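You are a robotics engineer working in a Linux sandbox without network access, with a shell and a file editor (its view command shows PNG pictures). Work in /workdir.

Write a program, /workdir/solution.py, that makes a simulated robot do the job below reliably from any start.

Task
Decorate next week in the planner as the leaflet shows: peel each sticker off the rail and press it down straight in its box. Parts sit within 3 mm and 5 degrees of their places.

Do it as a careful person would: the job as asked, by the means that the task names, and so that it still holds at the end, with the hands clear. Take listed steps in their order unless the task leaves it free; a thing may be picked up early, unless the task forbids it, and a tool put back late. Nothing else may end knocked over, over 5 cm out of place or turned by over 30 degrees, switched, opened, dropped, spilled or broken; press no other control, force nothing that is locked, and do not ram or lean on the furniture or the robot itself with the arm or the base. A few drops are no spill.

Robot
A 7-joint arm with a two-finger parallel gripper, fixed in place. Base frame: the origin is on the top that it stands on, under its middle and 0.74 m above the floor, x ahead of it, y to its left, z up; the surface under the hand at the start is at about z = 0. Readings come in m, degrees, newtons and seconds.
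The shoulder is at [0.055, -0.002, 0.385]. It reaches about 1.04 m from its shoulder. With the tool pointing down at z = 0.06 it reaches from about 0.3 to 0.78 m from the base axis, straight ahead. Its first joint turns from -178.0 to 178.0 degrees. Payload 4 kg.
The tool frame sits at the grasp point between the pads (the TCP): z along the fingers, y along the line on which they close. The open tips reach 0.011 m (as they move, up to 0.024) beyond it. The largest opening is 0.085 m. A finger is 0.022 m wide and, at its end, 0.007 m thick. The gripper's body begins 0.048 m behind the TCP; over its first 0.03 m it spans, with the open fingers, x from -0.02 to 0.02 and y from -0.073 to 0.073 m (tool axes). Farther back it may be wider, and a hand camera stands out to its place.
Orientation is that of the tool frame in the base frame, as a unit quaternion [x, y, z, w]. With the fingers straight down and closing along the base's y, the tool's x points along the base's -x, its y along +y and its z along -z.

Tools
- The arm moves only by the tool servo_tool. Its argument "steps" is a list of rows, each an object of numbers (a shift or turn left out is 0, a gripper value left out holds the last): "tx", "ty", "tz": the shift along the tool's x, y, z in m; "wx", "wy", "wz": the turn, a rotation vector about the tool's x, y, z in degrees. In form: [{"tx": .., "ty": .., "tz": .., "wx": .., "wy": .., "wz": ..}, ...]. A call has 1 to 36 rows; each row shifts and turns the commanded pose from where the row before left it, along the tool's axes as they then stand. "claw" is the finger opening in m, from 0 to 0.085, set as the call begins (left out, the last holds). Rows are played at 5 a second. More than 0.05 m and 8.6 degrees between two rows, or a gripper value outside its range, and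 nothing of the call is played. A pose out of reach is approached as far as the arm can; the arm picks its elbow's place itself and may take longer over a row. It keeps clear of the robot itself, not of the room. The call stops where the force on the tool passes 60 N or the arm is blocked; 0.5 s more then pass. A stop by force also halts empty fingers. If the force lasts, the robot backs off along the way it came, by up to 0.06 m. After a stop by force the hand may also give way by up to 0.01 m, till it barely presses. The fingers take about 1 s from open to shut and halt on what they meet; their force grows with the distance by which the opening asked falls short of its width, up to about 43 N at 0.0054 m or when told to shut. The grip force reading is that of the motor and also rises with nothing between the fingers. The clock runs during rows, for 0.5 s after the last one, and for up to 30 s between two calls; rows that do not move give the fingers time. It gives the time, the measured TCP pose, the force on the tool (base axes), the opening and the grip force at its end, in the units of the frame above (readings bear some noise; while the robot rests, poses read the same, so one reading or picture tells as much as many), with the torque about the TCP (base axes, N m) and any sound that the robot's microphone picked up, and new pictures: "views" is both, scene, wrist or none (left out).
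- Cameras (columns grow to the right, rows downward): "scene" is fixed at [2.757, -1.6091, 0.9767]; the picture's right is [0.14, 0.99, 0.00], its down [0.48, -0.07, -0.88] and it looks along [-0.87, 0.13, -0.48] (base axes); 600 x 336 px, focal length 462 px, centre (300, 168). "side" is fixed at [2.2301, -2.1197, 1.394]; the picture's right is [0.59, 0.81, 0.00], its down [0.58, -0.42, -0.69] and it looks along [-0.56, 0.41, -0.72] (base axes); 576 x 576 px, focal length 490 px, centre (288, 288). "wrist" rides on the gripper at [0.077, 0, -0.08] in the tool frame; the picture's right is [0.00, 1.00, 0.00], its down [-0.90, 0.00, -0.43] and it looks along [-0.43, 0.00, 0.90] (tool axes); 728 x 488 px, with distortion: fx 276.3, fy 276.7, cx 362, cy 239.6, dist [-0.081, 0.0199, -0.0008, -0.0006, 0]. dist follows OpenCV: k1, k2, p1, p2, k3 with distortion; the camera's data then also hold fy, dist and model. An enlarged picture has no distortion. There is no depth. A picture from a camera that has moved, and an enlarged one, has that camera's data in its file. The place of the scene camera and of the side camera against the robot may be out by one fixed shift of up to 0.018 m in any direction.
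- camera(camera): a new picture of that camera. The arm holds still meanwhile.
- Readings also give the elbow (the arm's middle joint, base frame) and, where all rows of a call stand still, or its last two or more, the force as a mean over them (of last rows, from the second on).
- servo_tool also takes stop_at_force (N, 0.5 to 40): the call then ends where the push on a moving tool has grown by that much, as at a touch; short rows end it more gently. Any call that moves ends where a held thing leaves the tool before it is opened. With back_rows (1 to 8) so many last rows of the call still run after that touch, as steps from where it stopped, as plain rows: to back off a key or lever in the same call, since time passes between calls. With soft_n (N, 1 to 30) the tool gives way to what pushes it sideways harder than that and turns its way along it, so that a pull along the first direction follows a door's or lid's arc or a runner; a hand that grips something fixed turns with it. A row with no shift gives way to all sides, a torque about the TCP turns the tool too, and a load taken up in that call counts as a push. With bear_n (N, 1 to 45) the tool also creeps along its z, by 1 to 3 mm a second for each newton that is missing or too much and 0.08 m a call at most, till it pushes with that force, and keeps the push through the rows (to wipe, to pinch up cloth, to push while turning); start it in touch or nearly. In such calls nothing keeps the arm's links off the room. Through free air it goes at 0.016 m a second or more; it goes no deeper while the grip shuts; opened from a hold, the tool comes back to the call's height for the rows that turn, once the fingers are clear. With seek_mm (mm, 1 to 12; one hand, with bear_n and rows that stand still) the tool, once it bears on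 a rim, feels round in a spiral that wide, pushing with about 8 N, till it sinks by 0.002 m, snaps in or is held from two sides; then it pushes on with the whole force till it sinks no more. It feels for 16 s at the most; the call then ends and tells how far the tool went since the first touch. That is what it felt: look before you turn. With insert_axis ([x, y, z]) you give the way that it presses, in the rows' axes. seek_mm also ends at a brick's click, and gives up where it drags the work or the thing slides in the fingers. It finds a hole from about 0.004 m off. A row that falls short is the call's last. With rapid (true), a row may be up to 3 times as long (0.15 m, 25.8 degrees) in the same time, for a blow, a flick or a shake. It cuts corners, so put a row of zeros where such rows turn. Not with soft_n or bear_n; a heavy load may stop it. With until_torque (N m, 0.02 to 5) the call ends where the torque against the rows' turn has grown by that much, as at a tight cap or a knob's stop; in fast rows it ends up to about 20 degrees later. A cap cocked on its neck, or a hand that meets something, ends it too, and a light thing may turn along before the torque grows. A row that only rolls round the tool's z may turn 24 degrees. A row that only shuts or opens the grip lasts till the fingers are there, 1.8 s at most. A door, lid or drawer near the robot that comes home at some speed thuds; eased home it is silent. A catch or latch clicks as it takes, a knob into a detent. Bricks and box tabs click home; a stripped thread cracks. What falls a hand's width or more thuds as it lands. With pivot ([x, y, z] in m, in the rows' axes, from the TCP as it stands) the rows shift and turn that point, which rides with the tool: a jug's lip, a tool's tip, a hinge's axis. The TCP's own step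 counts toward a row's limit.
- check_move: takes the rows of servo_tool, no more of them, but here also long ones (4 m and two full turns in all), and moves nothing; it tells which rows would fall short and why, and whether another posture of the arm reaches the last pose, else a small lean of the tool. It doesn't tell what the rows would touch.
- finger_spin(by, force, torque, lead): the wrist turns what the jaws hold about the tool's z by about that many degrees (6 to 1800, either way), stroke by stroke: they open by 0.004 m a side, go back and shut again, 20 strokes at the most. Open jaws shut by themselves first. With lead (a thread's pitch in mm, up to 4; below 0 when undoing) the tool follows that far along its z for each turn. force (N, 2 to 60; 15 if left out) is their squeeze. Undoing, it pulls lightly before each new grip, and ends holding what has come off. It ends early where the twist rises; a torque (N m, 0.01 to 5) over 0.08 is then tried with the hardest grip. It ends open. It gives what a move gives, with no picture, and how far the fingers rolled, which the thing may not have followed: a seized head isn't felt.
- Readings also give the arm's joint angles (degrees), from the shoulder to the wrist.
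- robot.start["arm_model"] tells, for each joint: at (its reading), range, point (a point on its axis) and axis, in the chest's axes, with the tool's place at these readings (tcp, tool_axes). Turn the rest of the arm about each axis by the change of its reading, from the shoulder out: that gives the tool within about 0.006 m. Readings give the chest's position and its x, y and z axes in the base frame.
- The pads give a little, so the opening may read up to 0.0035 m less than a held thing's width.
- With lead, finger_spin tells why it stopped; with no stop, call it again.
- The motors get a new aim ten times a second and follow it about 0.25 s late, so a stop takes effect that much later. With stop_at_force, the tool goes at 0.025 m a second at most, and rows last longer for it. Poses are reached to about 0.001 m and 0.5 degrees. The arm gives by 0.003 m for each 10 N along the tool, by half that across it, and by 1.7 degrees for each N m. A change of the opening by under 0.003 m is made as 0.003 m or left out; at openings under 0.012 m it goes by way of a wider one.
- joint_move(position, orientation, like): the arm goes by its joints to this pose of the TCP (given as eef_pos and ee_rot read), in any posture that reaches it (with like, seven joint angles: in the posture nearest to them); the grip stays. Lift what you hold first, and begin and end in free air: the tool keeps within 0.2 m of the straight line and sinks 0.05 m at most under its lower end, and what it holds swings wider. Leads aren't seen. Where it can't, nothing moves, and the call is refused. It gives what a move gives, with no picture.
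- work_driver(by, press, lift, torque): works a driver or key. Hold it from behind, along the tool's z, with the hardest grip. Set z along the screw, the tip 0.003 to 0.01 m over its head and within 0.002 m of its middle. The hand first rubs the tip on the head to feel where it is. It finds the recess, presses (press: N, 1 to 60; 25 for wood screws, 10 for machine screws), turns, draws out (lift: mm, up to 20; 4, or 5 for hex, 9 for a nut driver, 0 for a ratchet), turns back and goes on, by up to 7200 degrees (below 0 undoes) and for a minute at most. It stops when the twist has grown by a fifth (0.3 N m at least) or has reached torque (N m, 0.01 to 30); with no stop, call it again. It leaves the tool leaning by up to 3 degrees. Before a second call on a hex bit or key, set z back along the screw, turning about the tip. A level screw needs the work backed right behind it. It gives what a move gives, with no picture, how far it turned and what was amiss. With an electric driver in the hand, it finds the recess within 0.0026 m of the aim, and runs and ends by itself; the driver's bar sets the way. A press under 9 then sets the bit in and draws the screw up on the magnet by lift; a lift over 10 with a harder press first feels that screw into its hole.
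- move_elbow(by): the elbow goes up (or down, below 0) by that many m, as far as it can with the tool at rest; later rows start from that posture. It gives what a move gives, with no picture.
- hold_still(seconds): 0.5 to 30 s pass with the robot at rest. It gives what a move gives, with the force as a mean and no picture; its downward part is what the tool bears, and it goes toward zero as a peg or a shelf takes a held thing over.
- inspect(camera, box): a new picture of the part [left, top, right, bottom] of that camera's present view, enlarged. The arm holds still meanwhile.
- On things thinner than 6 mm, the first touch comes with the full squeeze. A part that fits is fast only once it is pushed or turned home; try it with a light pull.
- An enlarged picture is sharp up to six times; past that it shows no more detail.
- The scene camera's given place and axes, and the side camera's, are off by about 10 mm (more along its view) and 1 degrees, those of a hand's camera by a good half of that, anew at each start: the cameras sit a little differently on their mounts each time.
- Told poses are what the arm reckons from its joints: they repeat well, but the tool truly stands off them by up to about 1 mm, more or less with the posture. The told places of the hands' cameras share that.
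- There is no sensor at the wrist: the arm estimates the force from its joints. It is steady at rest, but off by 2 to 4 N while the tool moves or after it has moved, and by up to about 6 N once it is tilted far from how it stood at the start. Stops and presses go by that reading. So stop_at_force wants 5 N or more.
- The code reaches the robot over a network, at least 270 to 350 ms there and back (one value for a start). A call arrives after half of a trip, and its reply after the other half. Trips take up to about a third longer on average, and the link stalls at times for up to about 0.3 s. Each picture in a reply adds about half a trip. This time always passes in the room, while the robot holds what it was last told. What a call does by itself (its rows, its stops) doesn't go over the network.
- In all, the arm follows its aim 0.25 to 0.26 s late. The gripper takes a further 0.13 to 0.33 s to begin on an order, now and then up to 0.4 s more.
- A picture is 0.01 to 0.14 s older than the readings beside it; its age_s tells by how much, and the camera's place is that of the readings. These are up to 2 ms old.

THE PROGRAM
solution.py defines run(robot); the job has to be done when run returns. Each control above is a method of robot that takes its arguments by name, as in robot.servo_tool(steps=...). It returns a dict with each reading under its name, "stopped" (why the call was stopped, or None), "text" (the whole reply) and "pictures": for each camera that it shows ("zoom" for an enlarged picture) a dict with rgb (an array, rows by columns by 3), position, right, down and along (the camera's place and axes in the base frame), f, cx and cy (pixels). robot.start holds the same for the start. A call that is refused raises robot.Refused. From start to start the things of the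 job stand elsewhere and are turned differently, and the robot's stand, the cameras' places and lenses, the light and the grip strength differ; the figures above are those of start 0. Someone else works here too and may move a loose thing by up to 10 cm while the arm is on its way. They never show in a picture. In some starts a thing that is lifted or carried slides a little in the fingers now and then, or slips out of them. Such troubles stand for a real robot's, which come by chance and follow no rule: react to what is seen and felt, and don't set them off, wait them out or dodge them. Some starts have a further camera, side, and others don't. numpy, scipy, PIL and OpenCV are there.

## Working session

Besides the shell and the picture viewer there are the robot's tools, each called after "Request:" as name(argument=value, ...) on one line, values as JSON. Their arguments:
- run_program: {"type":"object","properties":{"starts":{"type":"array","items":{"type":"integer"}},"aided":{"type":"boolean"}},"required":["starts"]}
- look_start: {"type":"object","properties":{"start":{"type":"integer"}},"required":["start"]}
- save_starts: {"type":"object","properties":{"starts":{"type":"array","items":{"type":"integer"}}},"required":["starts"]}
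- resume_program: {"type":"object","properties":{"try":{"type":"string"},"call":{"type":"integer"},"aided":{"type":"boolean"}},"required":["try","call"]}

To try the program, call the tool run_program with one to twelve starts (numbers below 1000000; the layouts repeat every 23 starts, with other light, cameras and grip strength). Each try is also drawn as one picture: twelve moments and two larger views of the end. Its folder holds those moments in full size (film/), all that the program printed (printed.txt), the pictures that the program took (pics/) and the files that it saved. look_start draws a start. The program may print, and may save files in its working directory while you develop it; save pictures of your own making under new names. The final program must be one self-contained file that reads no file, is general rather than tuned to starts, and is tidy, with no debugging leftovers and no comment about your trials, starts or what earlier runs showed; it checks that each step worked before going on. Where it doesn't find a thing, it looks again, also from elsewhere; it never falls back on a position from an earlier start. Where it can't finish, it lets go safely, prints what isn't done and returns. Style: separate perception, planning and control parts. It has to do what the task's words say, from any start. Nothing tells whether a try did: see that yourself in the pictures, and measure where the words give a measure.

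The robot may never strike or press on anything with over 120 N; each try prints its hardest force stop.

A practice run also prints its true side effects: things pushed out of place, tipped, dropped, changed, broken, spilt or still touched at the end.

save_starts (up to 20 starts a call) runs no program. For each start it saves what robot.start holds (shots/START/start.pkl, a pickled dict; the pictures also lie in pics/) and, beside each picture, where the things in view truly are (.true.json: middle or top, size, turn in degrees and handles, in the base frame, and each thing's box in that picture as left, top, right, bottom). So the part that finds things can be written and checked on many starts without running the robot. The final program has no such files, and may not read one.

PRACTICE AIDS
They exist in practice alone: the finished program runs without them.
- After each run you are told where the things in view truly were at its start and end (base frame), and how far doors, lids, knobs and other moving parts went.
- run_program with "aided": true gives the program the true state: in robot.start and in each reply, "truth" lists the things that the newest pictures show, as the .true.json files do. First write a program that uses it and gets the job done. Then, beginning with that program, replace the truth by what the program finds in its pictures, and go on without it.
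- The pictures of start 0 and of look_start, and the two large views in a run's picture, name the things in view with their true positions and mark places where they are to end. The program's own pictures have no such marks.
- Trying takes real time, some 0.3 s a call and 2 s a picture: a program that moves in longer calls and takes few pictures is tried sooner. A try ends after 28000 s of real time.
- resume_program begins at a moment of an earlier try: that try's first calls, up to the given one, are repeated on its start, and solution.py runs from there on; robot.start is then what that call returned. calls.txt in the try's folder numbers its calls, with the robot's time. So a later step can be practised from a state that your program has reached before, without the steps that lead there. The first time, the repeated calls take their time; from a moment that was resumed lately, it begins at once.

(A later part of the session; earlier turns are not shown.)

View /workdir/pics/m0.png

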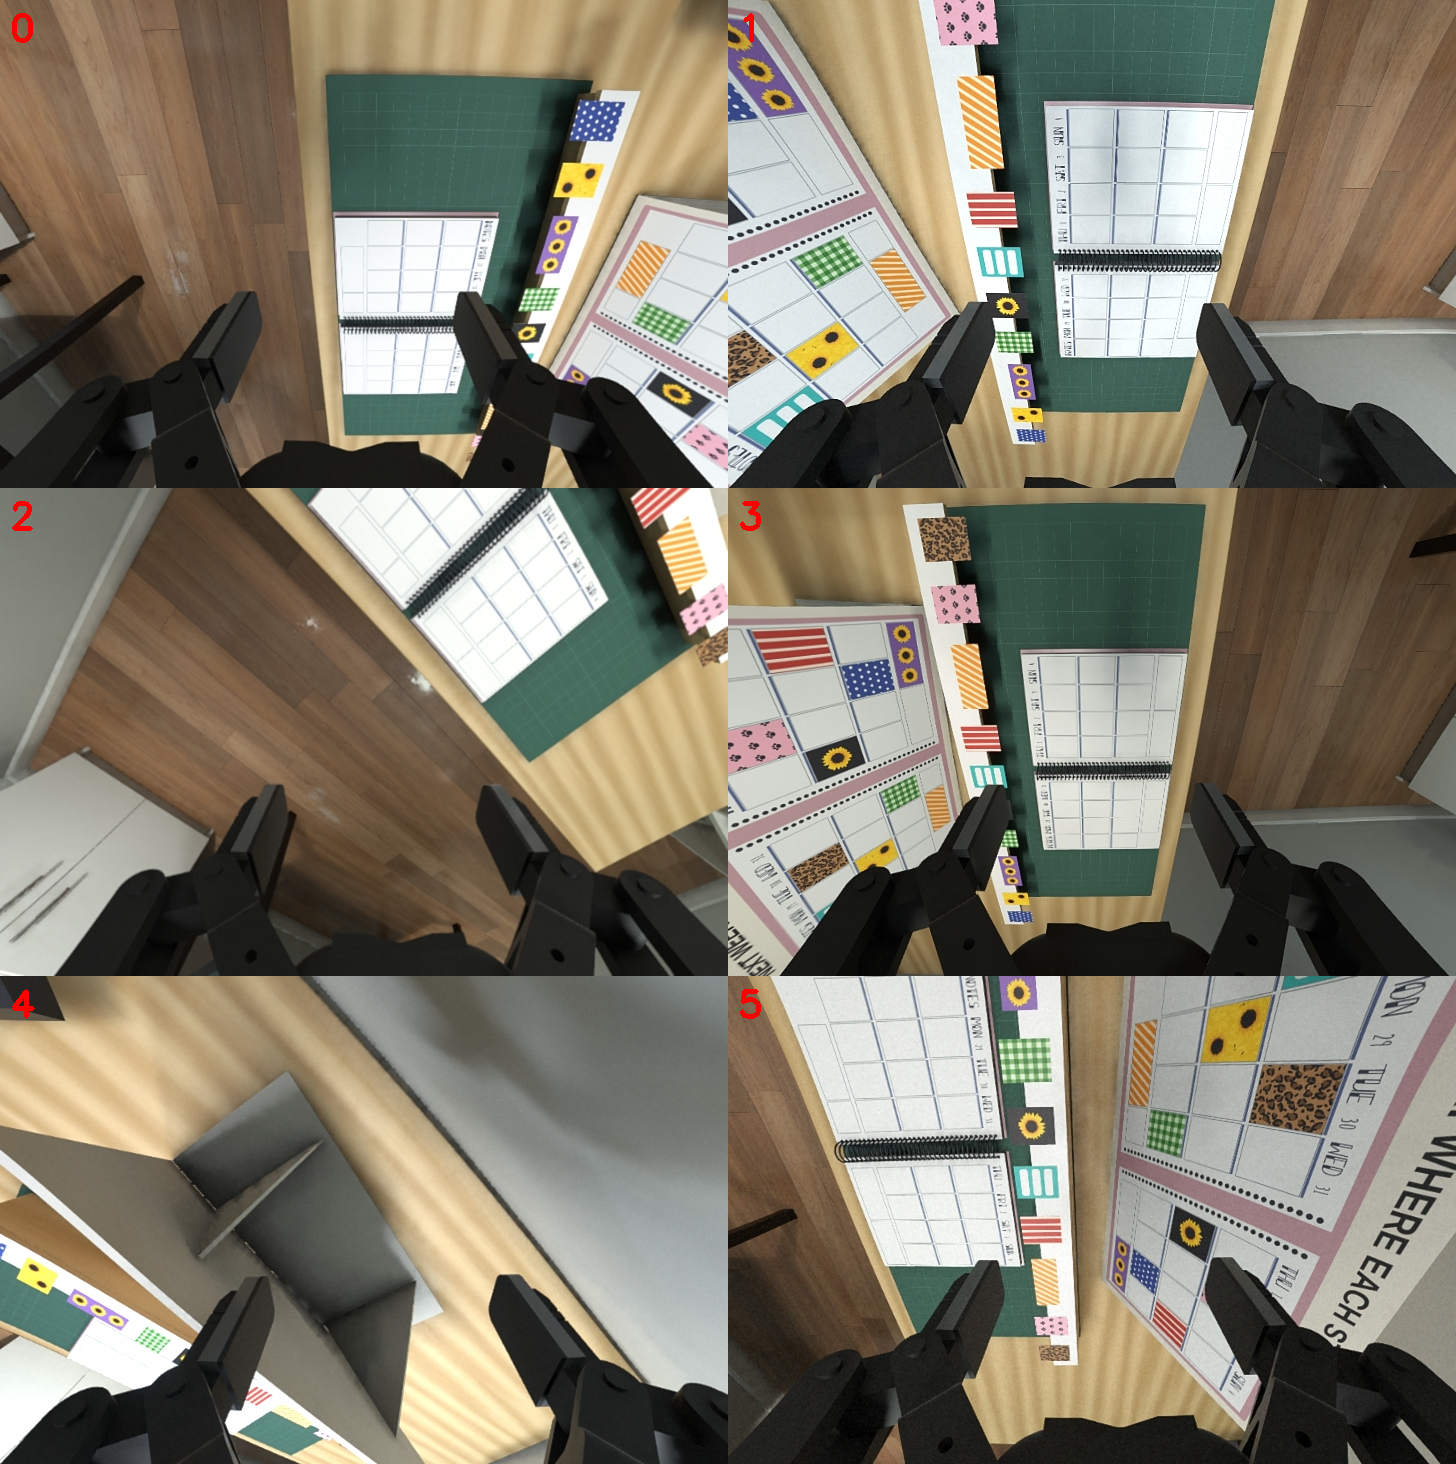

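View /workdir/pics/m2.png

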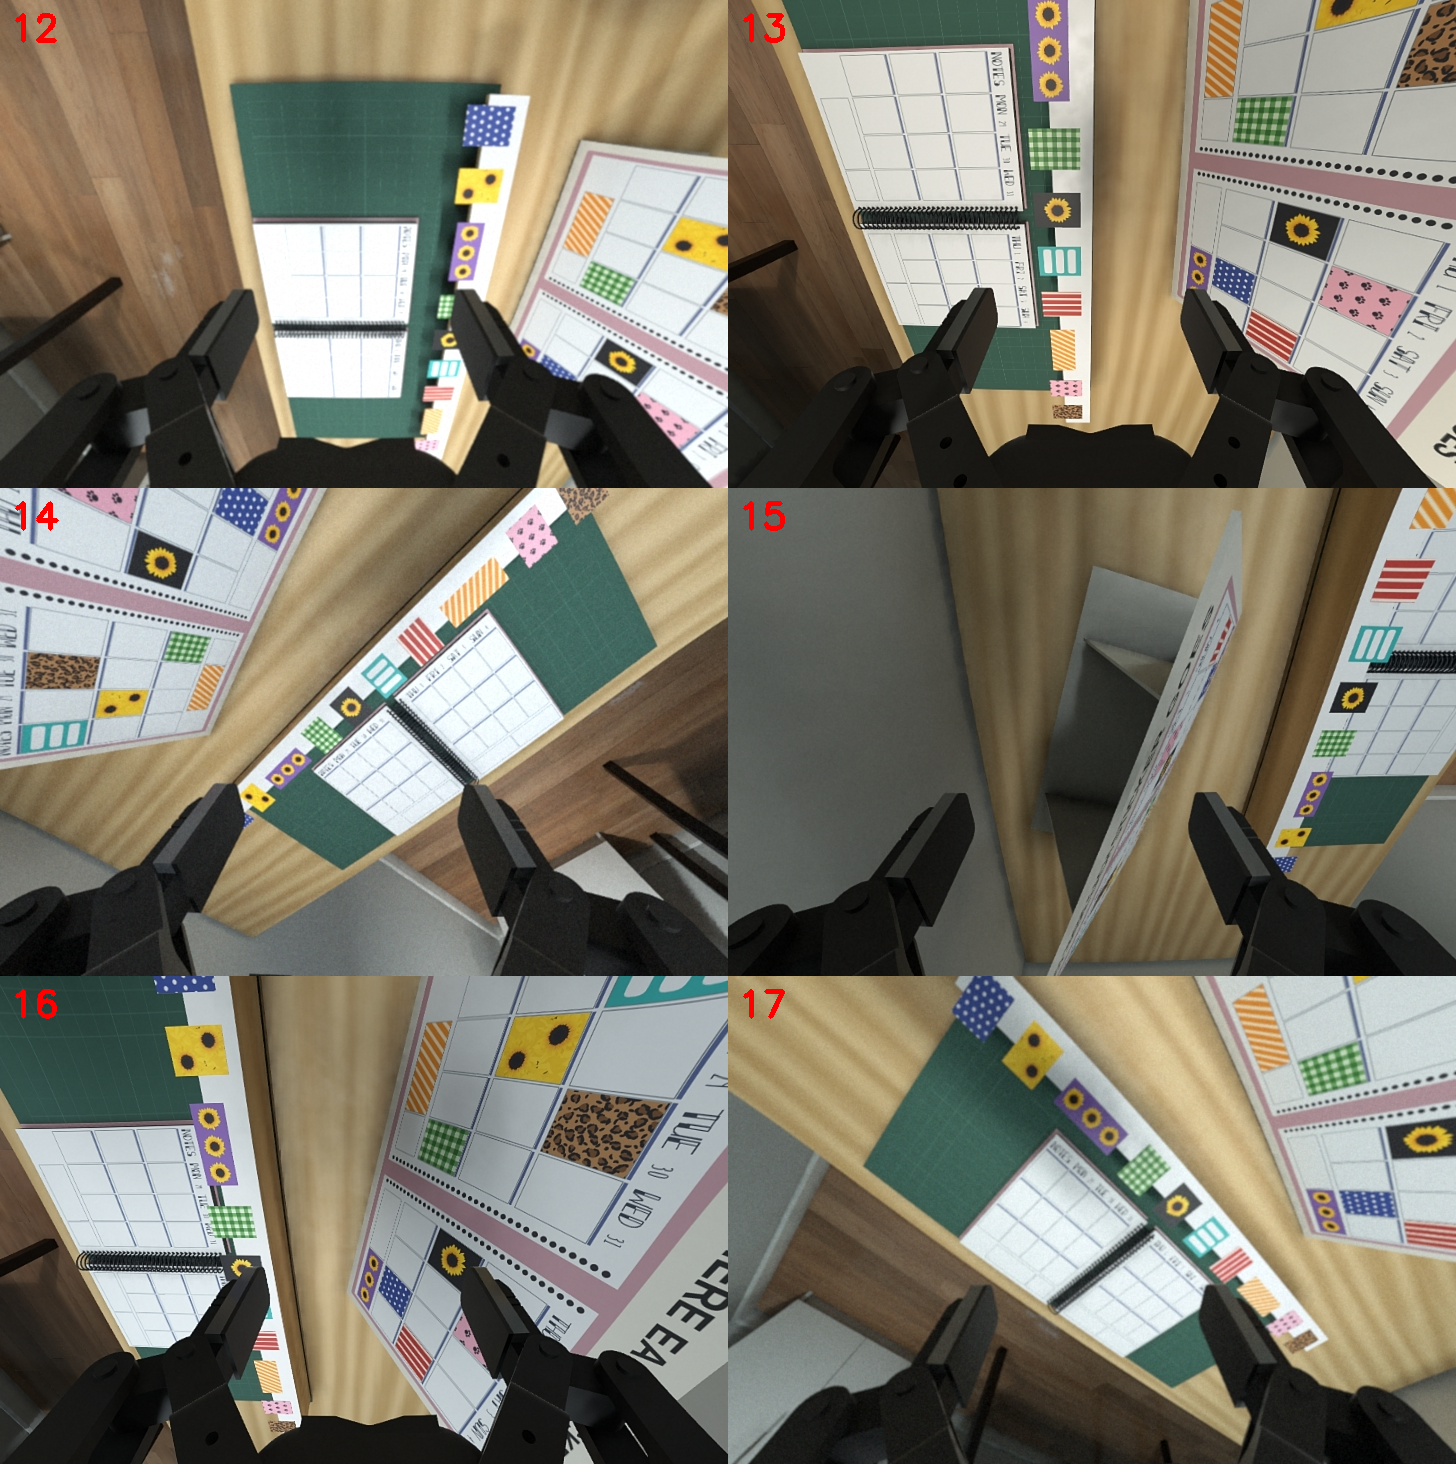

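View /workdir/pics/m1.png

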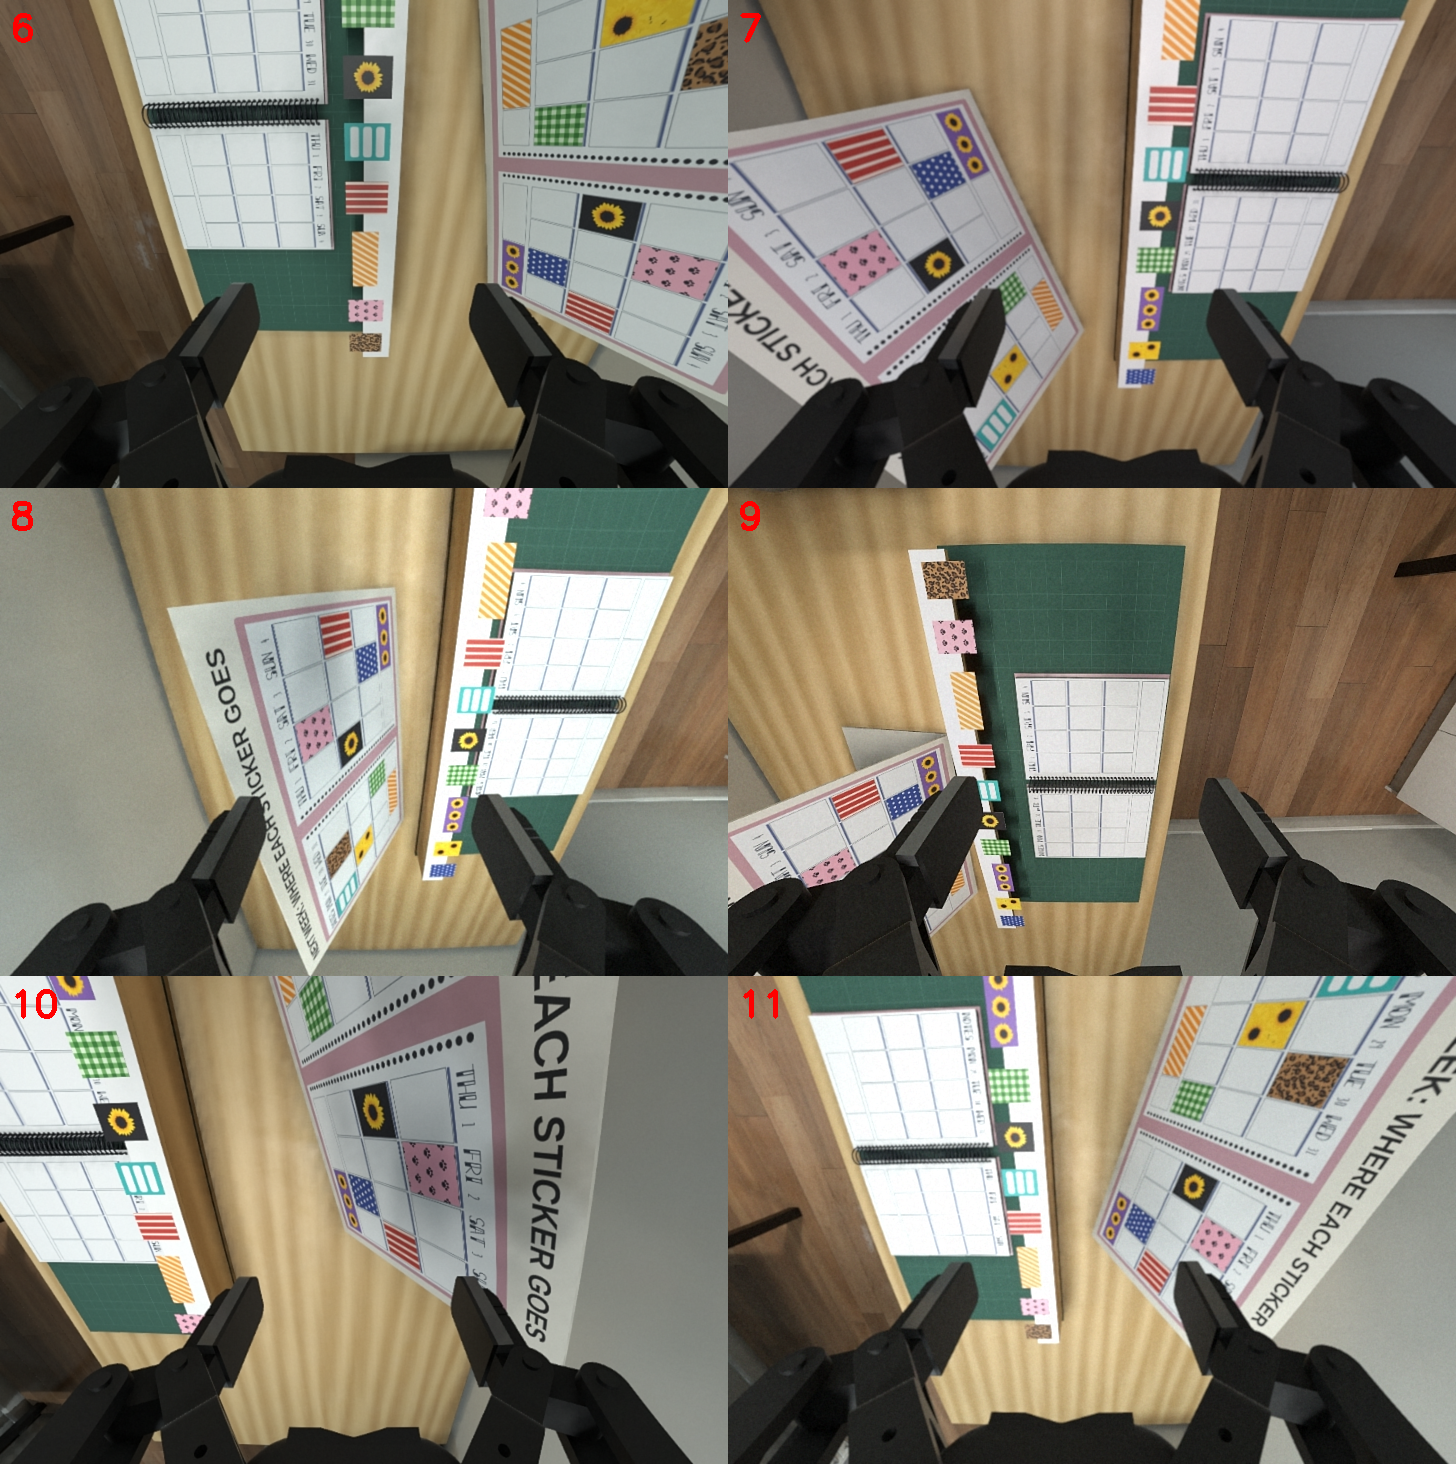

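View /workdir/pics/m3.png

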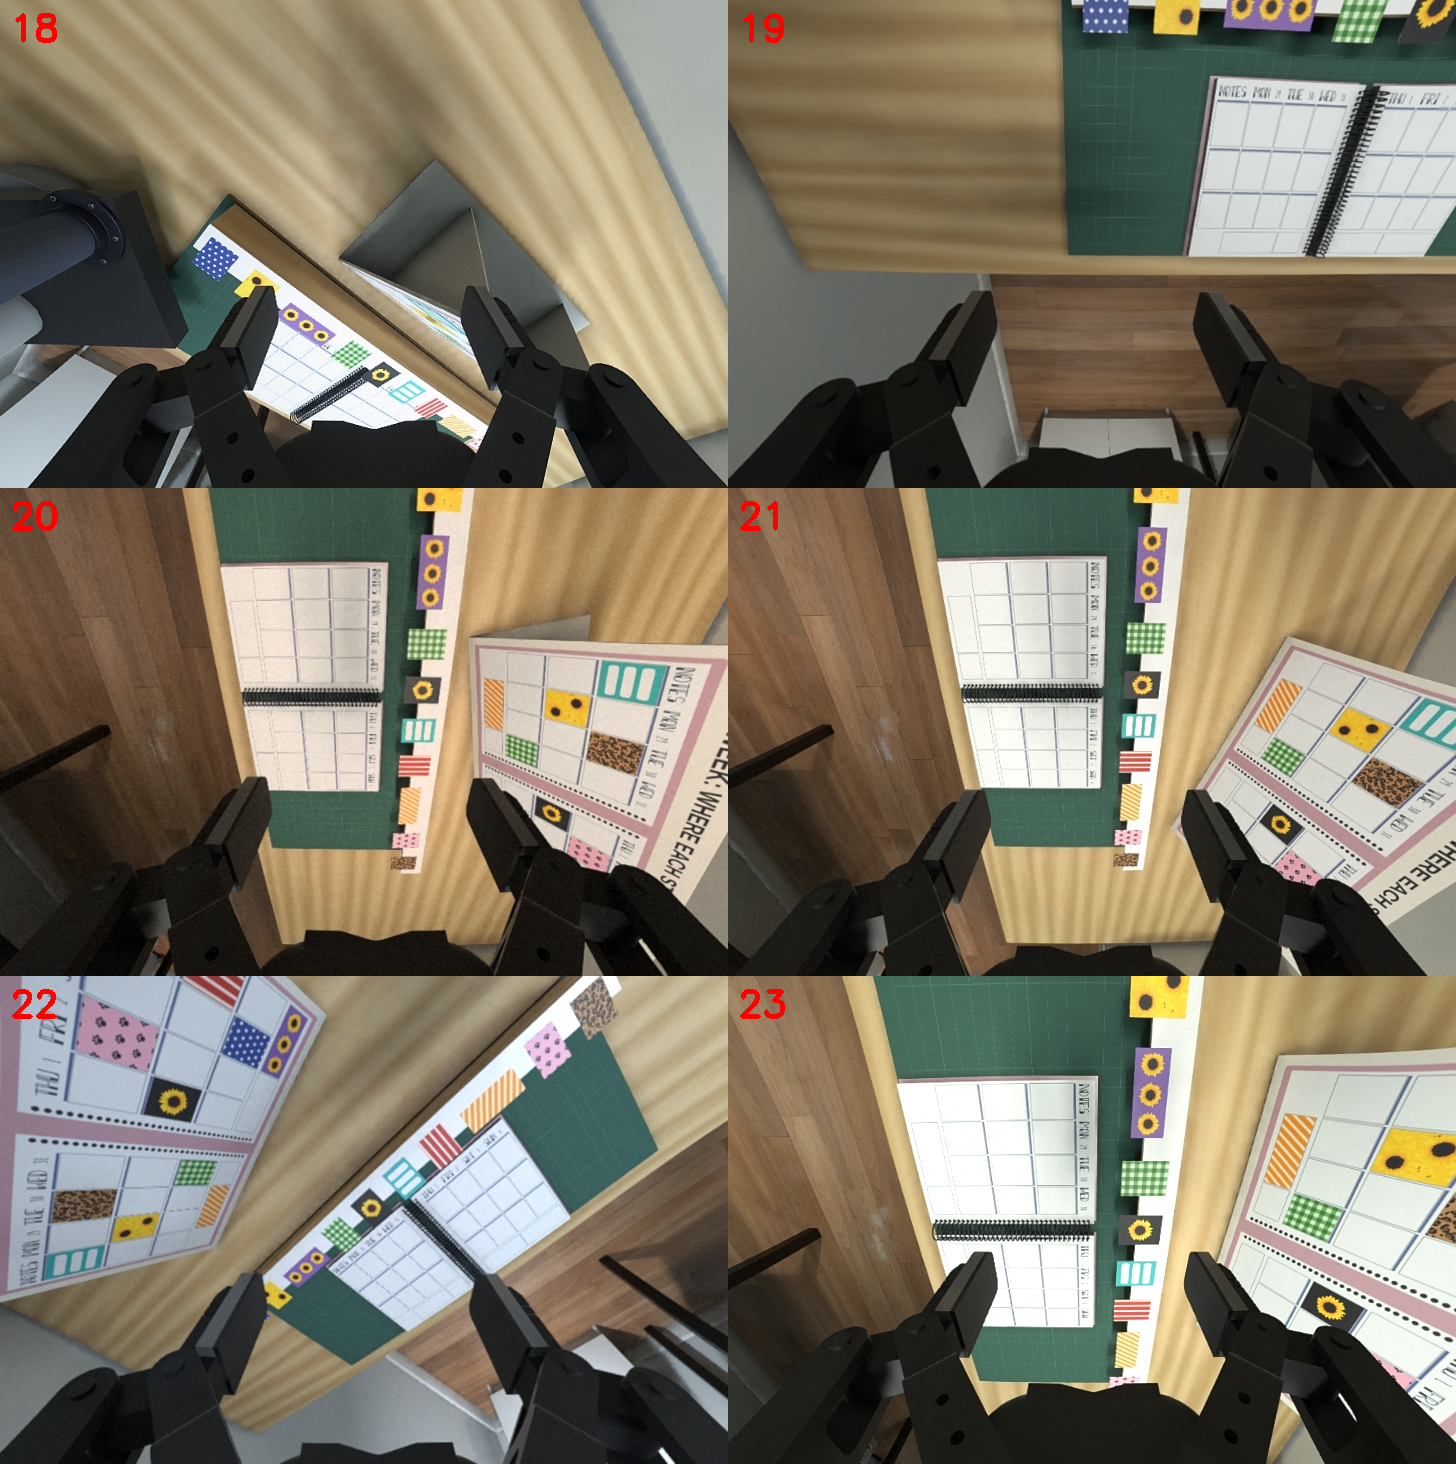

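```bash
mkdir -p /workdir/dev && cd /workdir/dev && cat > lib0.py <<'E'
import numpy as np, cv2, pickle
from scipy.spatial.transform import Rotation as Rot
np.set_printoptions(precision=4, suppress=True, linewidth=150)
def T(R,p):
    M=np.eye(4); M[:3,:3]=R; M[:3,3]=p; return M
def rz(d): return Rot.from_euler('z',d,degrees=True).as_matrix()
def tool_R(heading,pitch,roll=0):
    """z points along heading, pitch deg below horizontal. roll 0: camera (tool x) on top"""
    h,p=np.radians([heading,pitch])
    z=np.array([np.cos(h)*np.cos(p),np.sin(h)*np.cos(p),-np.sin(p)])
    x=np.array([np.cos(h)*np.sin(p),np.sin(h)*np.sin(p),np.cos(p)])
    return np.column_stack([x,np.cross(z,x),z])@rz(roll)
class Arm:
    def __init__(s,robot):
        s.r=robot; s.last=robot.start; s.n=0; s.log=[]
        s.cmd=s.pose()
    def pose(s,r=None):
        r=r or s.last
        return T(Rot.from_quat(r['ee_rot']).as_matrix(),r['eef_pos'])
    def rows(s,A,B,step=0.04,turn=8.0):
        d=np.linalg.norm(B[:3,3]-A[:3,3]); rv=Rot.from_matrix(A[:3,:3].T@B[:3,:3]).as_rotvec()
        n=max(1,int(np.ceil(max(d/step,np.degrees(np.linalg.norm(rv))/turn))))
        out=[];P=A
        for i in range(1,n+1):
            Q=T(A[:3,:3]@Rot.from_rotvec(rv*i/n).as_matrix(),A[:3,3]+(B[:3,3]-A[:3,3])*i/n)
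            t=P[:3,:3].T@(Q[:3,3]-P[:3,3]); w=np.degrees(rv/n)
            out.append(dict(tx=float(t[0]),ty=float(t[1]),tz=float(t[2]),wx=float(w[0]),wy=float(w[1]),wz=float(w[2])))
            P=Q
        return out
    def show(s,tag,goal=None):
        r=s.last; e=''
        if goal is not None:
            P=s.pose(); e='err mm %s deg %.2f'%(np.round((P[:3,3]-goal[:3,3])*1000,1),np.degrees(Rot.from_matrix(P[:3,:3].T@goal[:3,:3]).magnitude()))
        print(tag,'t',r['time'],'p',r['eef_pos'],'F',r['wrist_force'],'gap',r['finger_gap'],'gf',r['gripper_force'],'stop',r['stopped'],e,'q',r['joint angles'])
    def move(s,*goals,step=0.04,turn=8.0,tag='mv',**kw):
        rows=[];A=s.pose()
        for B in goals: rows+=s.rows(A,B,step,turn);A=B
        while rows:
            s.last=s.r.servo_tool(steps=rows[:36],**kw); rows=rows[36:]
            if s.last['stopped']: break
        s.show(tag,goals[-1]); return s.last
    def claw(s,w,n=5,**kw):
        s.last=s.r.servo_tool(steps=[{'tx':0.0}]*n,claw=w,**kw); s.show('claw'); return s.last
    def jm(s,B,like=None):
        kw={} if like is None else dict(like=[float(v) for v in like])
        s.last=s.r.joint_move(position=[float(v) for v in B[:3,3]],orientation=[float(v) for v in Rot.from_matrix(B[:3,:3]).as_quat()],**kw); s.show('jm',B)
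    def snap(s,name,cam='wrist',box=None):
        r=s.r.camera(camera=cam) if box is None else s.r.inspect(camera=cam,box=list(box))
        p=r['pictures'][cam if box is None else 'zoom']
        pickle.dump(dict(pic=p,truth=r.get('truth'),eef_pos=s.last['eef_pos'],ee_rot=s.last['ee_rot']),open(name+'.pkl','wb'))
        cv2.imwrite(name+'.png',p['rgb'][:,:,::-1])
        return r
def board_truth(robot):
    for t in robot.start['truth']:
        if t['name']=='sticker board': return T(rz(t['yaw']),[t['centre'][0],t['centre'][1],0])
E
cat > e1.py <<'E'
def run(robot):
    print([k for k in robot.start]); 
    a=Arm(robot); B=T(np.eye(3),[0.52,-0.36,0])
    # camera straight down over the planner
    def campose(pos,heading,pitch):
        R=tool_R(heading,pitch)
        return T(R,np.array(pos)-R@np.array([0.077,0,-0.08]))
    a.move(B@T(tool_R(180,90),[-0.1,-0.1,0.3]))
    a.move(B@campose([-0.0,-0.06,0.33],180,64.5))
    r=a.snap('top'); print(r['text']); print(r['truth'])
    r=a.snap('topz',box=(212,40,512,440)); print(r['text'],{k:(v if k!='rgb' else v.shape) for k,v in r['pictures']['zoom'].items()})
    a.move(B@campose([-0.1,-0.15,0.33],135,50))
    a.move(B@campose([-0.05,-0.10,0.33],90,20))
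    r=a.snap('leaf')
    r=a.snap('leafz',box=(182,60,542,330))
    a.move(B@campose([-0.1,-0.05,0.2],90,15))
    r=a.snap('rail')
    r=a.snap('railz',box=(262,140,462,290))
    r=a.snap('sidez','side',box=(300,70,450,190))
    r=a.snap('scenez','scene',box=(420,40,560,150))
E
cat lib0.py e1.py > ../solution.py
```

```text
(no output)
```

Request:
run_program(starts=[0], aided=true)

```text
start 0: the program ran to its end; ended at 14 s after 13 calls; force stops 0; side effects: none; picture: runs/004_start0/film.png
truly, at the start (base frame, m): blue dotted sticker middle [0.204, -0.238, 0.079], turned 0.0 degrees; yellow sunflower sticker middle [0.265, -0.238, 0.079], turned 0.0 degrees; purple garland sticker middle [0.346, -0.239, 0.079], turned 0.0 degrees; green gingham sticker middle [0.427, -0.238, 0.079], turned 0.0 degrees; black night-flower sticker middle [0.488, -0.238, 0.079], turned 0.0 degrees; teal checklist sticker middle [0.549, -0.238, 0.079], turned 0.0 degrees; red pinstripe sticker middle [0.61, -0.238, 0.079], turned 0.0 degrees; orange striped sticker middle [0.692, -0.239, 0.079], turned 0.0 degrees; pink paw-print sticker middle [0.773, -0.238, 0.079], turned 0.0 degrees; brown leopard sticker middle [0.834, -0.238, 0.079], turned 0.0 degrees; open weekly planner middle [0.52, -0.402, 0.024], turned 0.0 degrees; sticker board middle [0.52, -0.36, 0.04], turned 0.0 degrees
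truly, at the end (base frame, m): blue dotted sticker middle [0.204, -0.238, 0.079], turned 0.0 degrees; yellow sunflower sticker middle [0.265, -0.238, 0.079], turned 0.0 degrees; purple garland sticker middle [0.346, -0.239, 0.079], turned 0.0 degrees; green gingham sticker middle [0.427, -0.238, 0.079], turned 0.0 degrees; black night-flower sticker middle [0.488, -0.238, 0.079], turned 0.0 degrees; teal checklist sticker middle [0.549, -0.238, 0.079], turned 0.0 degrees; red pinstripe sticker middle [0.61, -0.238, 0.079], turned 0.0 degrees; orange striped sticker middle [0.692, -0.239, 0.079], turned 0.0 degrees; pink paw-print sticker middle [0.773, -0.238, 0.079], turned 0.0 degrees; brown leopard sticker middle [0.834, -0.238, 0.079], turned 0.0 degrees; open weekly planner middle [0.52, -0.402, 0.024], turned 0.0 degrees; sticker board middle [0.52, -0.36, 0.04], turned 0.0 degrees; layout leaflet middle [0.517, 0.005, 0.133], turned -4.0 degrees
9, 4.7, 2.9, 115.1, -139.0]
taken
[{'name': 'yellow sunflower sticker', 'centre': [0.265, -0.238, 0.079], 'size': [0.038, 0.048, 0.0], 'yaw': 0.0, 'tilt': 0, 'foot_top_z': [0.079, 0.079]}, {'name': 'purple garland sticker', 'centre': [0.346, -0.239, 0.079], 'size': [0.078, 0.032, 0.0], 'yaw': 0.0, 'tilt': 0, 'foot_top_z': [0.079, 0.079]}, {'name': 'green gingham sticker', 'centre': [0.427, -0.238, 0.079], 'size': [0.038, 0.048, 0.0], 'yaw': 0.0, 'tilt': 0, 'foot_top_z': [0.079, 0.079]}, {'name': 'black night-flower sticker', 'centre': [0.488, -0.238, 0.079], 'size': [0.038, 0.048, 0.0], 'yaw': 0.0, 'tilt': 0, 'foot_top_z': [0.079, 0.079]}, {'name': 'teal checklist sticker', 'centre': [0.549, -0.238, 0.079], 'size': [0.038, 0.048, 0.0], 'yaw': 0.0, 'tilt': 0, 'foot_top_z': [0.079, 0.079]}, {'name': 'red pinstripe sticker',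 'centre': [0.61, -0.238, 0.079], 'size': [0.038, 0.048, 0.0], 'yaw': 0.0, 'tilt': 0, 'foot_top_z': [0.079, 0.079]}, {'name': 'orange striped sticker', 'centre': [0.692, -0.239, 0.079], 'size': [0.078, 0.032, 0.0], 'yaw': 0.0, 'tilt': 0, 'foot_top_z': [0.079, 0.079]}, {'name': 'pink paw-print sticker', 'centre': [0.773, -0.238, 0.079], 'size': [0.038, 0.048, 0.0], 'yaw': 0.0, 'tilt': 0, 'foot_top_z': [0.079, 0.079]}, {'name': 'brown leopard sticker', 'centre': [0.834, -0.238, 0.079], 'size': [0.038, 0.048, 0.0], 'yaw': 0.0, 'tilt': 0, 'foot_top_z': [0.079, 0.079]}, {'name': 'open weekly planner', 'centre': [0.52, -0.402, 0.024], 'size': [0.384, 0.232, 0.029], 'yaw': 0.0, 'tilt': 0, 'foot_top_z': [0.009, 0.038]}, {'name': 'sticker board', 'centre': [0.52, -0.36, 0.04], 'size': [0.72, 0.32, 0.079], 'yaw': 0.0, 'tilt': 0, 'foot_top_z': [0.0, 0.079]}]
1.14 times; it has an f, cx and cy of its own {'position': array([ 0.4851, -0.4274,  0.3414]), 'right': array([0.0017, 1.    , 0.001 ]), 'down': array([ 0.9966, -0.0018,  0.0817]), 'along': array([ 0.0817,  0.0007, -0.9966]), 'f': 316.1, 'cx': 363.6, 'cy': 241.4, 'age_s': 0.104, 'rgb': (485, 728, 3)}
mv t 7.3 p [0.5287, -0.4272, 0.2377] F [0.4, 0.5, 1.4] gap 0.0852 gf 0.0 stop None err mm [103.4  88.1  18.5] deg 48.67 q [-36.0, 75.7, 10.7, 7.0, 3.0, 113.8, -139.1]
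mv t 9.1 p [0.5287, -0.4272, 0.2377] F [0.9, -0.2, 0.6] gap 0.0852 gf 0.0 stop None err mm [ 58.7 -16.    7.4] deg 99.90 q [-35.9, 75.3, 10.7, 8.1, 3.1, 113.1, -139.1]
mv t 11.4 p [0.5288, -0.4262, 0.2366] F [0.4, -0.9, 1.2] gap 0.0852 gf 0.1 stop None err mm [108.8 -73.5 131.7] deg 101.42 q [-36.2, 77.4, 10.9, 3.3, 3.0, 116.1, -139.5]
```

```bash
cd /workdir/runs/004_start0; ls . pics film; cat calls.txt | cut -c1-300; head -c 1500 printed.txt; cd /workdir; python3 -c "
import pickle
for s in (1,18):
    st=pickle.load(open(f'shots/{s}/start.pkl','rb')); print(st['arm_model'])
"
```

```text
.:
calls.txt
film
film.png
leaf.pkl
leaf.png
leafz.pkl
leafz.png
pics
printed.txt
rail.pkl
rail.png
railz.pkl
railz.png
scenez.pkl
scenez.png
sidez.pkl
sidez.png
solution.py
top.pkl
top.png
topz.pkl
topz.png

film:
00_0s.png
01_0s.png
02_5s.png
03_5s.png
04_5s.png
05_5s.png
06_11s.png
07_11s.png
08_11s.png
09_11s.png
10_14s.png
11_14s.png

pics:
000_scene.json
000_scene.png
000_side.json
000_side.png
000_wrist.json
000_wrist.png
003_wrist.json
003_wrist.png
005_zoom.json
005_zoom.png
008_wrist.json
008_wrist.png
009_zoom.json
009_zoom.png
012_wrist.json
012_wrist.png
013_zoom.json
013_zoom.png
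014_zoom.json
014_zoom.png
015_zoom.json
015_zoom.png
1 2.3 s servo_tool
2 4.7 s servo_tool
3 5.2 s camera
4 5.8 s inspect
5 7.3 s servo_tool
6 9.1 s servo_tool
7 9.5 s camera
8 10.1 s inspect
9 11.4 s servo_tool
10 11.8 s camera
11 12.4 s inspect
12 13.0 s inspect
13 13.7 s inspect
['stopped', 'text', 'time', 'eef_pos', 'ee_rot', 'wrist_force', 'moment', 'finger_gap', 'gripper_force', 'joint angles', 'elbow', 'chest position', 'chest axes', 'truth', 'pictures', 'arm_model']
mv t 2.3 p [0.42, -0.4606, 0.3009] F [1.0, 0.8, 1.0] gap 0.0852 gf 0.0 stop None err mm [-0.  -0.6  0.9] deg 0.00 q [-50.4, 42.1, 3.6, 63.9, -2.5, 74.1, -126.2]
mv t 4.7 p [0.5296, -0.4276, 0.2384] F [1.7, 0.6, -0.2] gap 0.0852 gf 0.0 stop None err mm [-25.5  -7.6  13.8] deg 4.66 q [-36.1, 76.6, 10.9, 4.7, 2.9, 115.1, -139.0]
taken
[{'name': 'yellow sunflower sticker', 'centre': [0.265, -0.238, 0.079], 'size': [0.038, 0.048, 0.0], 'yaw': 0.0, 'tilt': 0, 'foot_top_z': [0.079, 0.079]}, {'name': 'purple garland sticker', 'centre': [0.346, -0.239, 0.079], 'size': [0.078, 0.032, 0.0], 'yaw': 0.0, 'tilt': 0, 'foot_top_z': [0.079, 0.079]}, {'name': 'green gingham sticker', 'centre': [0.427, -0.238, 0.079], 'size': [0.038, 0.048, 0.0], 'yaw': 0.0, 'tilt': 0, 'foot_top_z': [0.079, 0.079]}, {'name': 'black night-flower sticker', 'centre': [0.488, -0.238, 0.079], 'size': [0.038, 0.048, 0.0], 'yaw': 0.0, 'tilt': 0, 'foot_top_z': [0.079, 0.079]}, {'name': 'teal checklist sticker', 'centre': [0.549, -0.238, 0.079], 'size': [0.038, 0.048, 0.0], 'yaw': 0.0, 'tilt': 0, 'foot_top_z': [0.079, 0.079]}, {'name': 'red pinstripe sticker', 'centre': [0.61, -0.238, 0.079], 'size': [0.038, 0.048, 0.0], 'yaw': 0.0, 'tilt': 0, 'foot_top_z': [0.079, 0.079]}, {'name': 'orange striped sticker', 'centre': [0.692, -{'at': [38.71, 33.29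, -6.88, 87.9, 4.41, 58.94, 133.3], 'range': [[-175.0, 175.0], [-126.0, 126.0], [-175.0, 175.0], [2.0, 145.0], [-175.0, 175.0], [-117.0, 117.0], [-175.0, 175.0]], 'point': [[0.06, 0.0, -0.1283], [0.0634, -0.0042, 0.0], [0.1575, 0.0631, 0.1759], [0.2431, 0.1398, 0.3522], [0.3612, 0.2746, 0.2454], [0.4233, 0.3409, 0.191], [0.4235, 0.3412, 0.0235]], 'axis': [[0.0, 0.0, 1.0], [-0.6254, 0.7803, 0.0], [-0.4283, -0.3433, -0.8359], [-0.6991, 0.712, 0.0658], [-0.5878, -0.6247, 0.514], [-0.7284, 0.6852, -0.0002], [-0.0017, -0.0015, 1.0]], 'slides': [False, False, False, False, False, False, False], 'tcp': [0.4237, 0.3415, -0.1185], 'tool_axes': [[-1.0, -0.0009, -0.0017], [-0.0009, 1.0, 0.0015], [0.0017, 0.0015, -1.0]]}
{'at': [99.33, 33.36, -12.51, 88.27, 7.96, 59.09, 66.13], 'range': [[-175.0, 175.0], [-126.0, 126.0], [-175.0, 175.0], [2.0, 145.0], [-175.0, 175.0], [-117.0, 117.0], [-175.0, 175.0]], 'point': [[0.06, 0.0, -0.1283], [0.0653, 0.0009, 0.0], [0.0528, 0.1161, 0.1757], [0.0281, 0.2281, 0.3522], [-0.0505, 0.3896, 0.2464], [-0.0876, 0.4728, 0.1922], [-0.0879, 0.4731, 0.0248]], 'axis': [[0.0, 0.0, 1.0], [-0.9868, -0.1622, 0.0], [0.0892, -0.5426, -0.8352], [-0.934, -0.3369, 0.1192], [0.3486, -0.7855, 0.5114], [-0.9141, -0.4055, 0.0001], [0.0012, -0.0024, 1.0]], 'slides': [False, False, False, False, False, False, False], 'tcp': [-0.0881, 0.4735, -0.1173], 'tool_axes': [[-1.0, -0.0009, 0.0012], [-0.0009, 1.0, 0.0024], [-0.0012, 0.0024, -1.0]]}
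```

View /workdir/runs/004_start0/film.png

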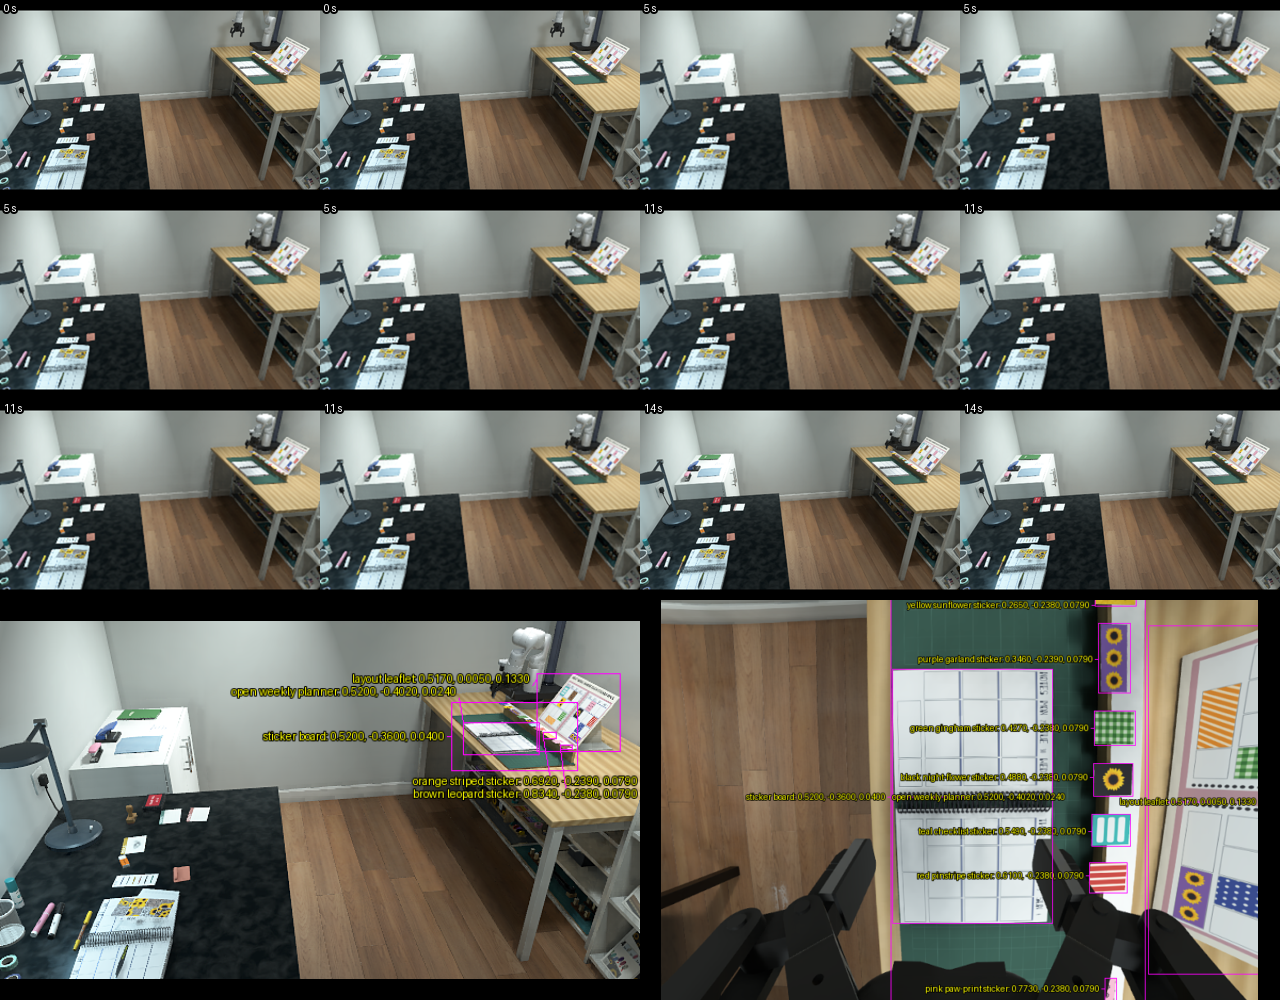

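```bash
cd /workdir/dev && cat > kin.py <<'E'
class Kin:
    def __init__(s,start):
        m=start['arm_model']; c=np.array(start['chest position']); A=np.array(start['chest axes']).T
        s.q0=np.radians(m['at']); s.lim=np.radians(m['range'])
        s.pt=np.array(m['point'])@A.T+c; s.ax=np.array(m['axis'])@A.T; s.ax/=np.linalg.norm(s.ax,axis=1)[:,None]
        s.M=T(Rot.from_quat(start['ee_rot']).as_matrix(),start['eef_pos'])
        s.K=[np.array([[0,-a[2],a[1]],[a[2],0,-a[0]],[-a[1],a[0],0]]) for a in s.ax]
    def fk(s,q):
        R=np.eye(3);p=np.zeros(3);P=np.zeros((7,3));A=np.zeros((7,3))
        for i in range(7):
            P[i]=R@s.pt[i]+p;A[i]=R@s.ax[i]
            d=q[i]-s.q0[i];Ri=np.eye(3)+np.sin(d)*s.K[i]+(1-np.cos(d))*s.K[i]@s.K[i]
            p=p+R@(s.pt[i]-Ri@s.pt[i]);R=R@Ri
        return T(R,p)@s.M,P,A
    def ik(s,G,q,it=60,margin=3):
        q=np.array(q,float);lo=s.lim[:,0]+np.radians(margin);hi=s.lim[:,1]-np.radians(margin)
        for _ in range(it):
            M,P,A=s.fk(q)
            e=np.r_[G[:3,3]-M[:3,3],0.3*Rot.from_matrix(G[:3,:3]@M[:3,:3].T).as_rotvec()]
            if np.linalg.norm(e)<2e-4: return q
            J=np.vstack([np.cross(A,M[:3,3]-P).T,0.3*A.T])
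            dq=J.T@np.linalg.solve(J@J.T+1e-4*np.eye(6),e)
            q=np.clip(q+dq*min(1,0.3/np.abs(dq).max()),lo,hi)
        return None
E
cat > t1.py <<'E'
exec(open('lib0.py').read());exec(open('kin.py').read())
st=pickle.load(open('../shots/0/start.pkl','rb'));k=Kin(st)
M,P,A=k.fk(np.zeros(7));print(M);print(P);print(A)
M,P,A=k.fk(np.radians([-36.1, 76.6, 10.9, 4.7, 2.9, 115.1, -139.0]));print(M)
E
python3 t1.py
```

```text
[[-1.      0.0002 -0.0001  0.0598]
 [-0.0002 -1.      0.0004  0.0011]
 [-0.0001  0.0004  1.      1.4295]
 [ 0.      0.      0.      1.    ]]
[[ 0.0601 -0.0001  0.2565]
 [ 0.0601 -0.0055  0.3848]
 [ 0.0601 -0.0118  0.5952]
 [ 0.0601 -0.0055  0.8056]
 [ 0.0601  0.0009  1.0139]
 [ 0.0601  0.001   1.1199]
 [ 0.06    0.0012  1.2874]]
[[ 0.      0.      1.    ]
 [ 0.0001  1.      0.    ]
 [ 0.0001  0.     -1.    ]
 [ 0.      1.     -0.0001]
 [ 0.     -0.     -1.    ]
 [-0.      1.     -0.    ]
 [ 0.     -0.0001 -1.    ]]
[[-0.9345  0.0008 -0.3559  0.5297]
 [ 0.0005  1.      0.0008 -0.4273]
 [ 0.3559  0.0006 -0.9345  0.2387]
 [ 0.      0.      0.      1.    ]]
```

View /workdir/runs/004_start0/sidez.png

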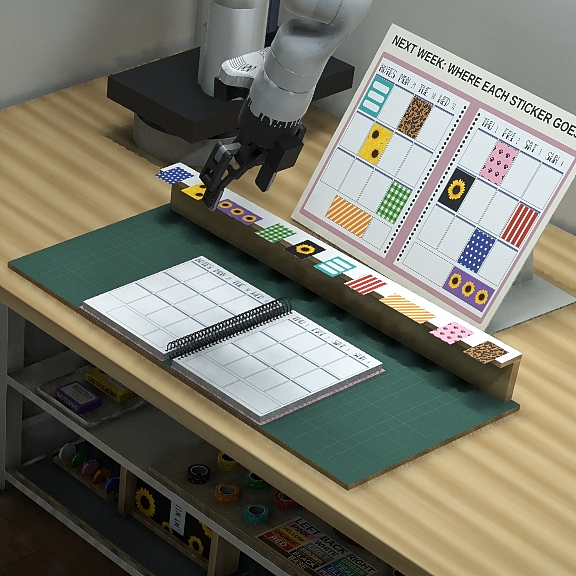

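```bash
cd /workdir/dev && cat > e2.py <<'E'
def campose(pos,heading,pitch,roll=0):
    R=tool_R(heading,pitch,roll)
    return T(R,np.array(pos)-R@np.array([0.077,0,-0.08]))
def run(robot):
    a=Arm(robot); B=T(np.eye(3),[0.52,0.09,0]); k=Kin(robot.start)
    def go(G):
        q=k.ik(G,np.radians(a.last['joint angles']))
        print('ik',None if q is None else np.degrees(q).round())
        a.move(G)
    go(T(tool_R(180,90),[0.373,0.3,0.36]))
    go(B@T(tool_R(180,90),[-0.1,-0.05,0.33]))
    go(B@campose([-0.1,-0.04,0.22],180,64.5))
    a.snap('topL'); a.snap('topLz',box=(182,60,542,420))
    go(B@campose([0.03,-0.04,0.22],180,75))
    a.snap('topR')
    go(B@T(tool_R(180,90),[-0.1,-0.05,0.33]))
    go(B@T(tool_R(90,90),[-0.1,-0.05,0.33]))
    go(B@campose([-0.1,-0.05,0.33],90,30))
    a.snap('leaf'); a.snap('leafz',box=(182,0,542,240))
    go(B@campose([-0.1,0.10,0.22],90,64.5))
    a.snap('rail'); a.snap('railz',box=(212,140,512,340))
    go(B@campose([-0.2,0.05,0.25],45,45))
    go(B@campose([-0.2,0.05,0.20],0,30,0))
    go(B@campose([-0.2,0.05,0.13],0,30,-90))
    a.snap('side'); a.snap('sidez',box=(212,140,512,340))
E
cat lib0.py kin.py e2.py > ../solution.py
```

```text
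(no output)
```

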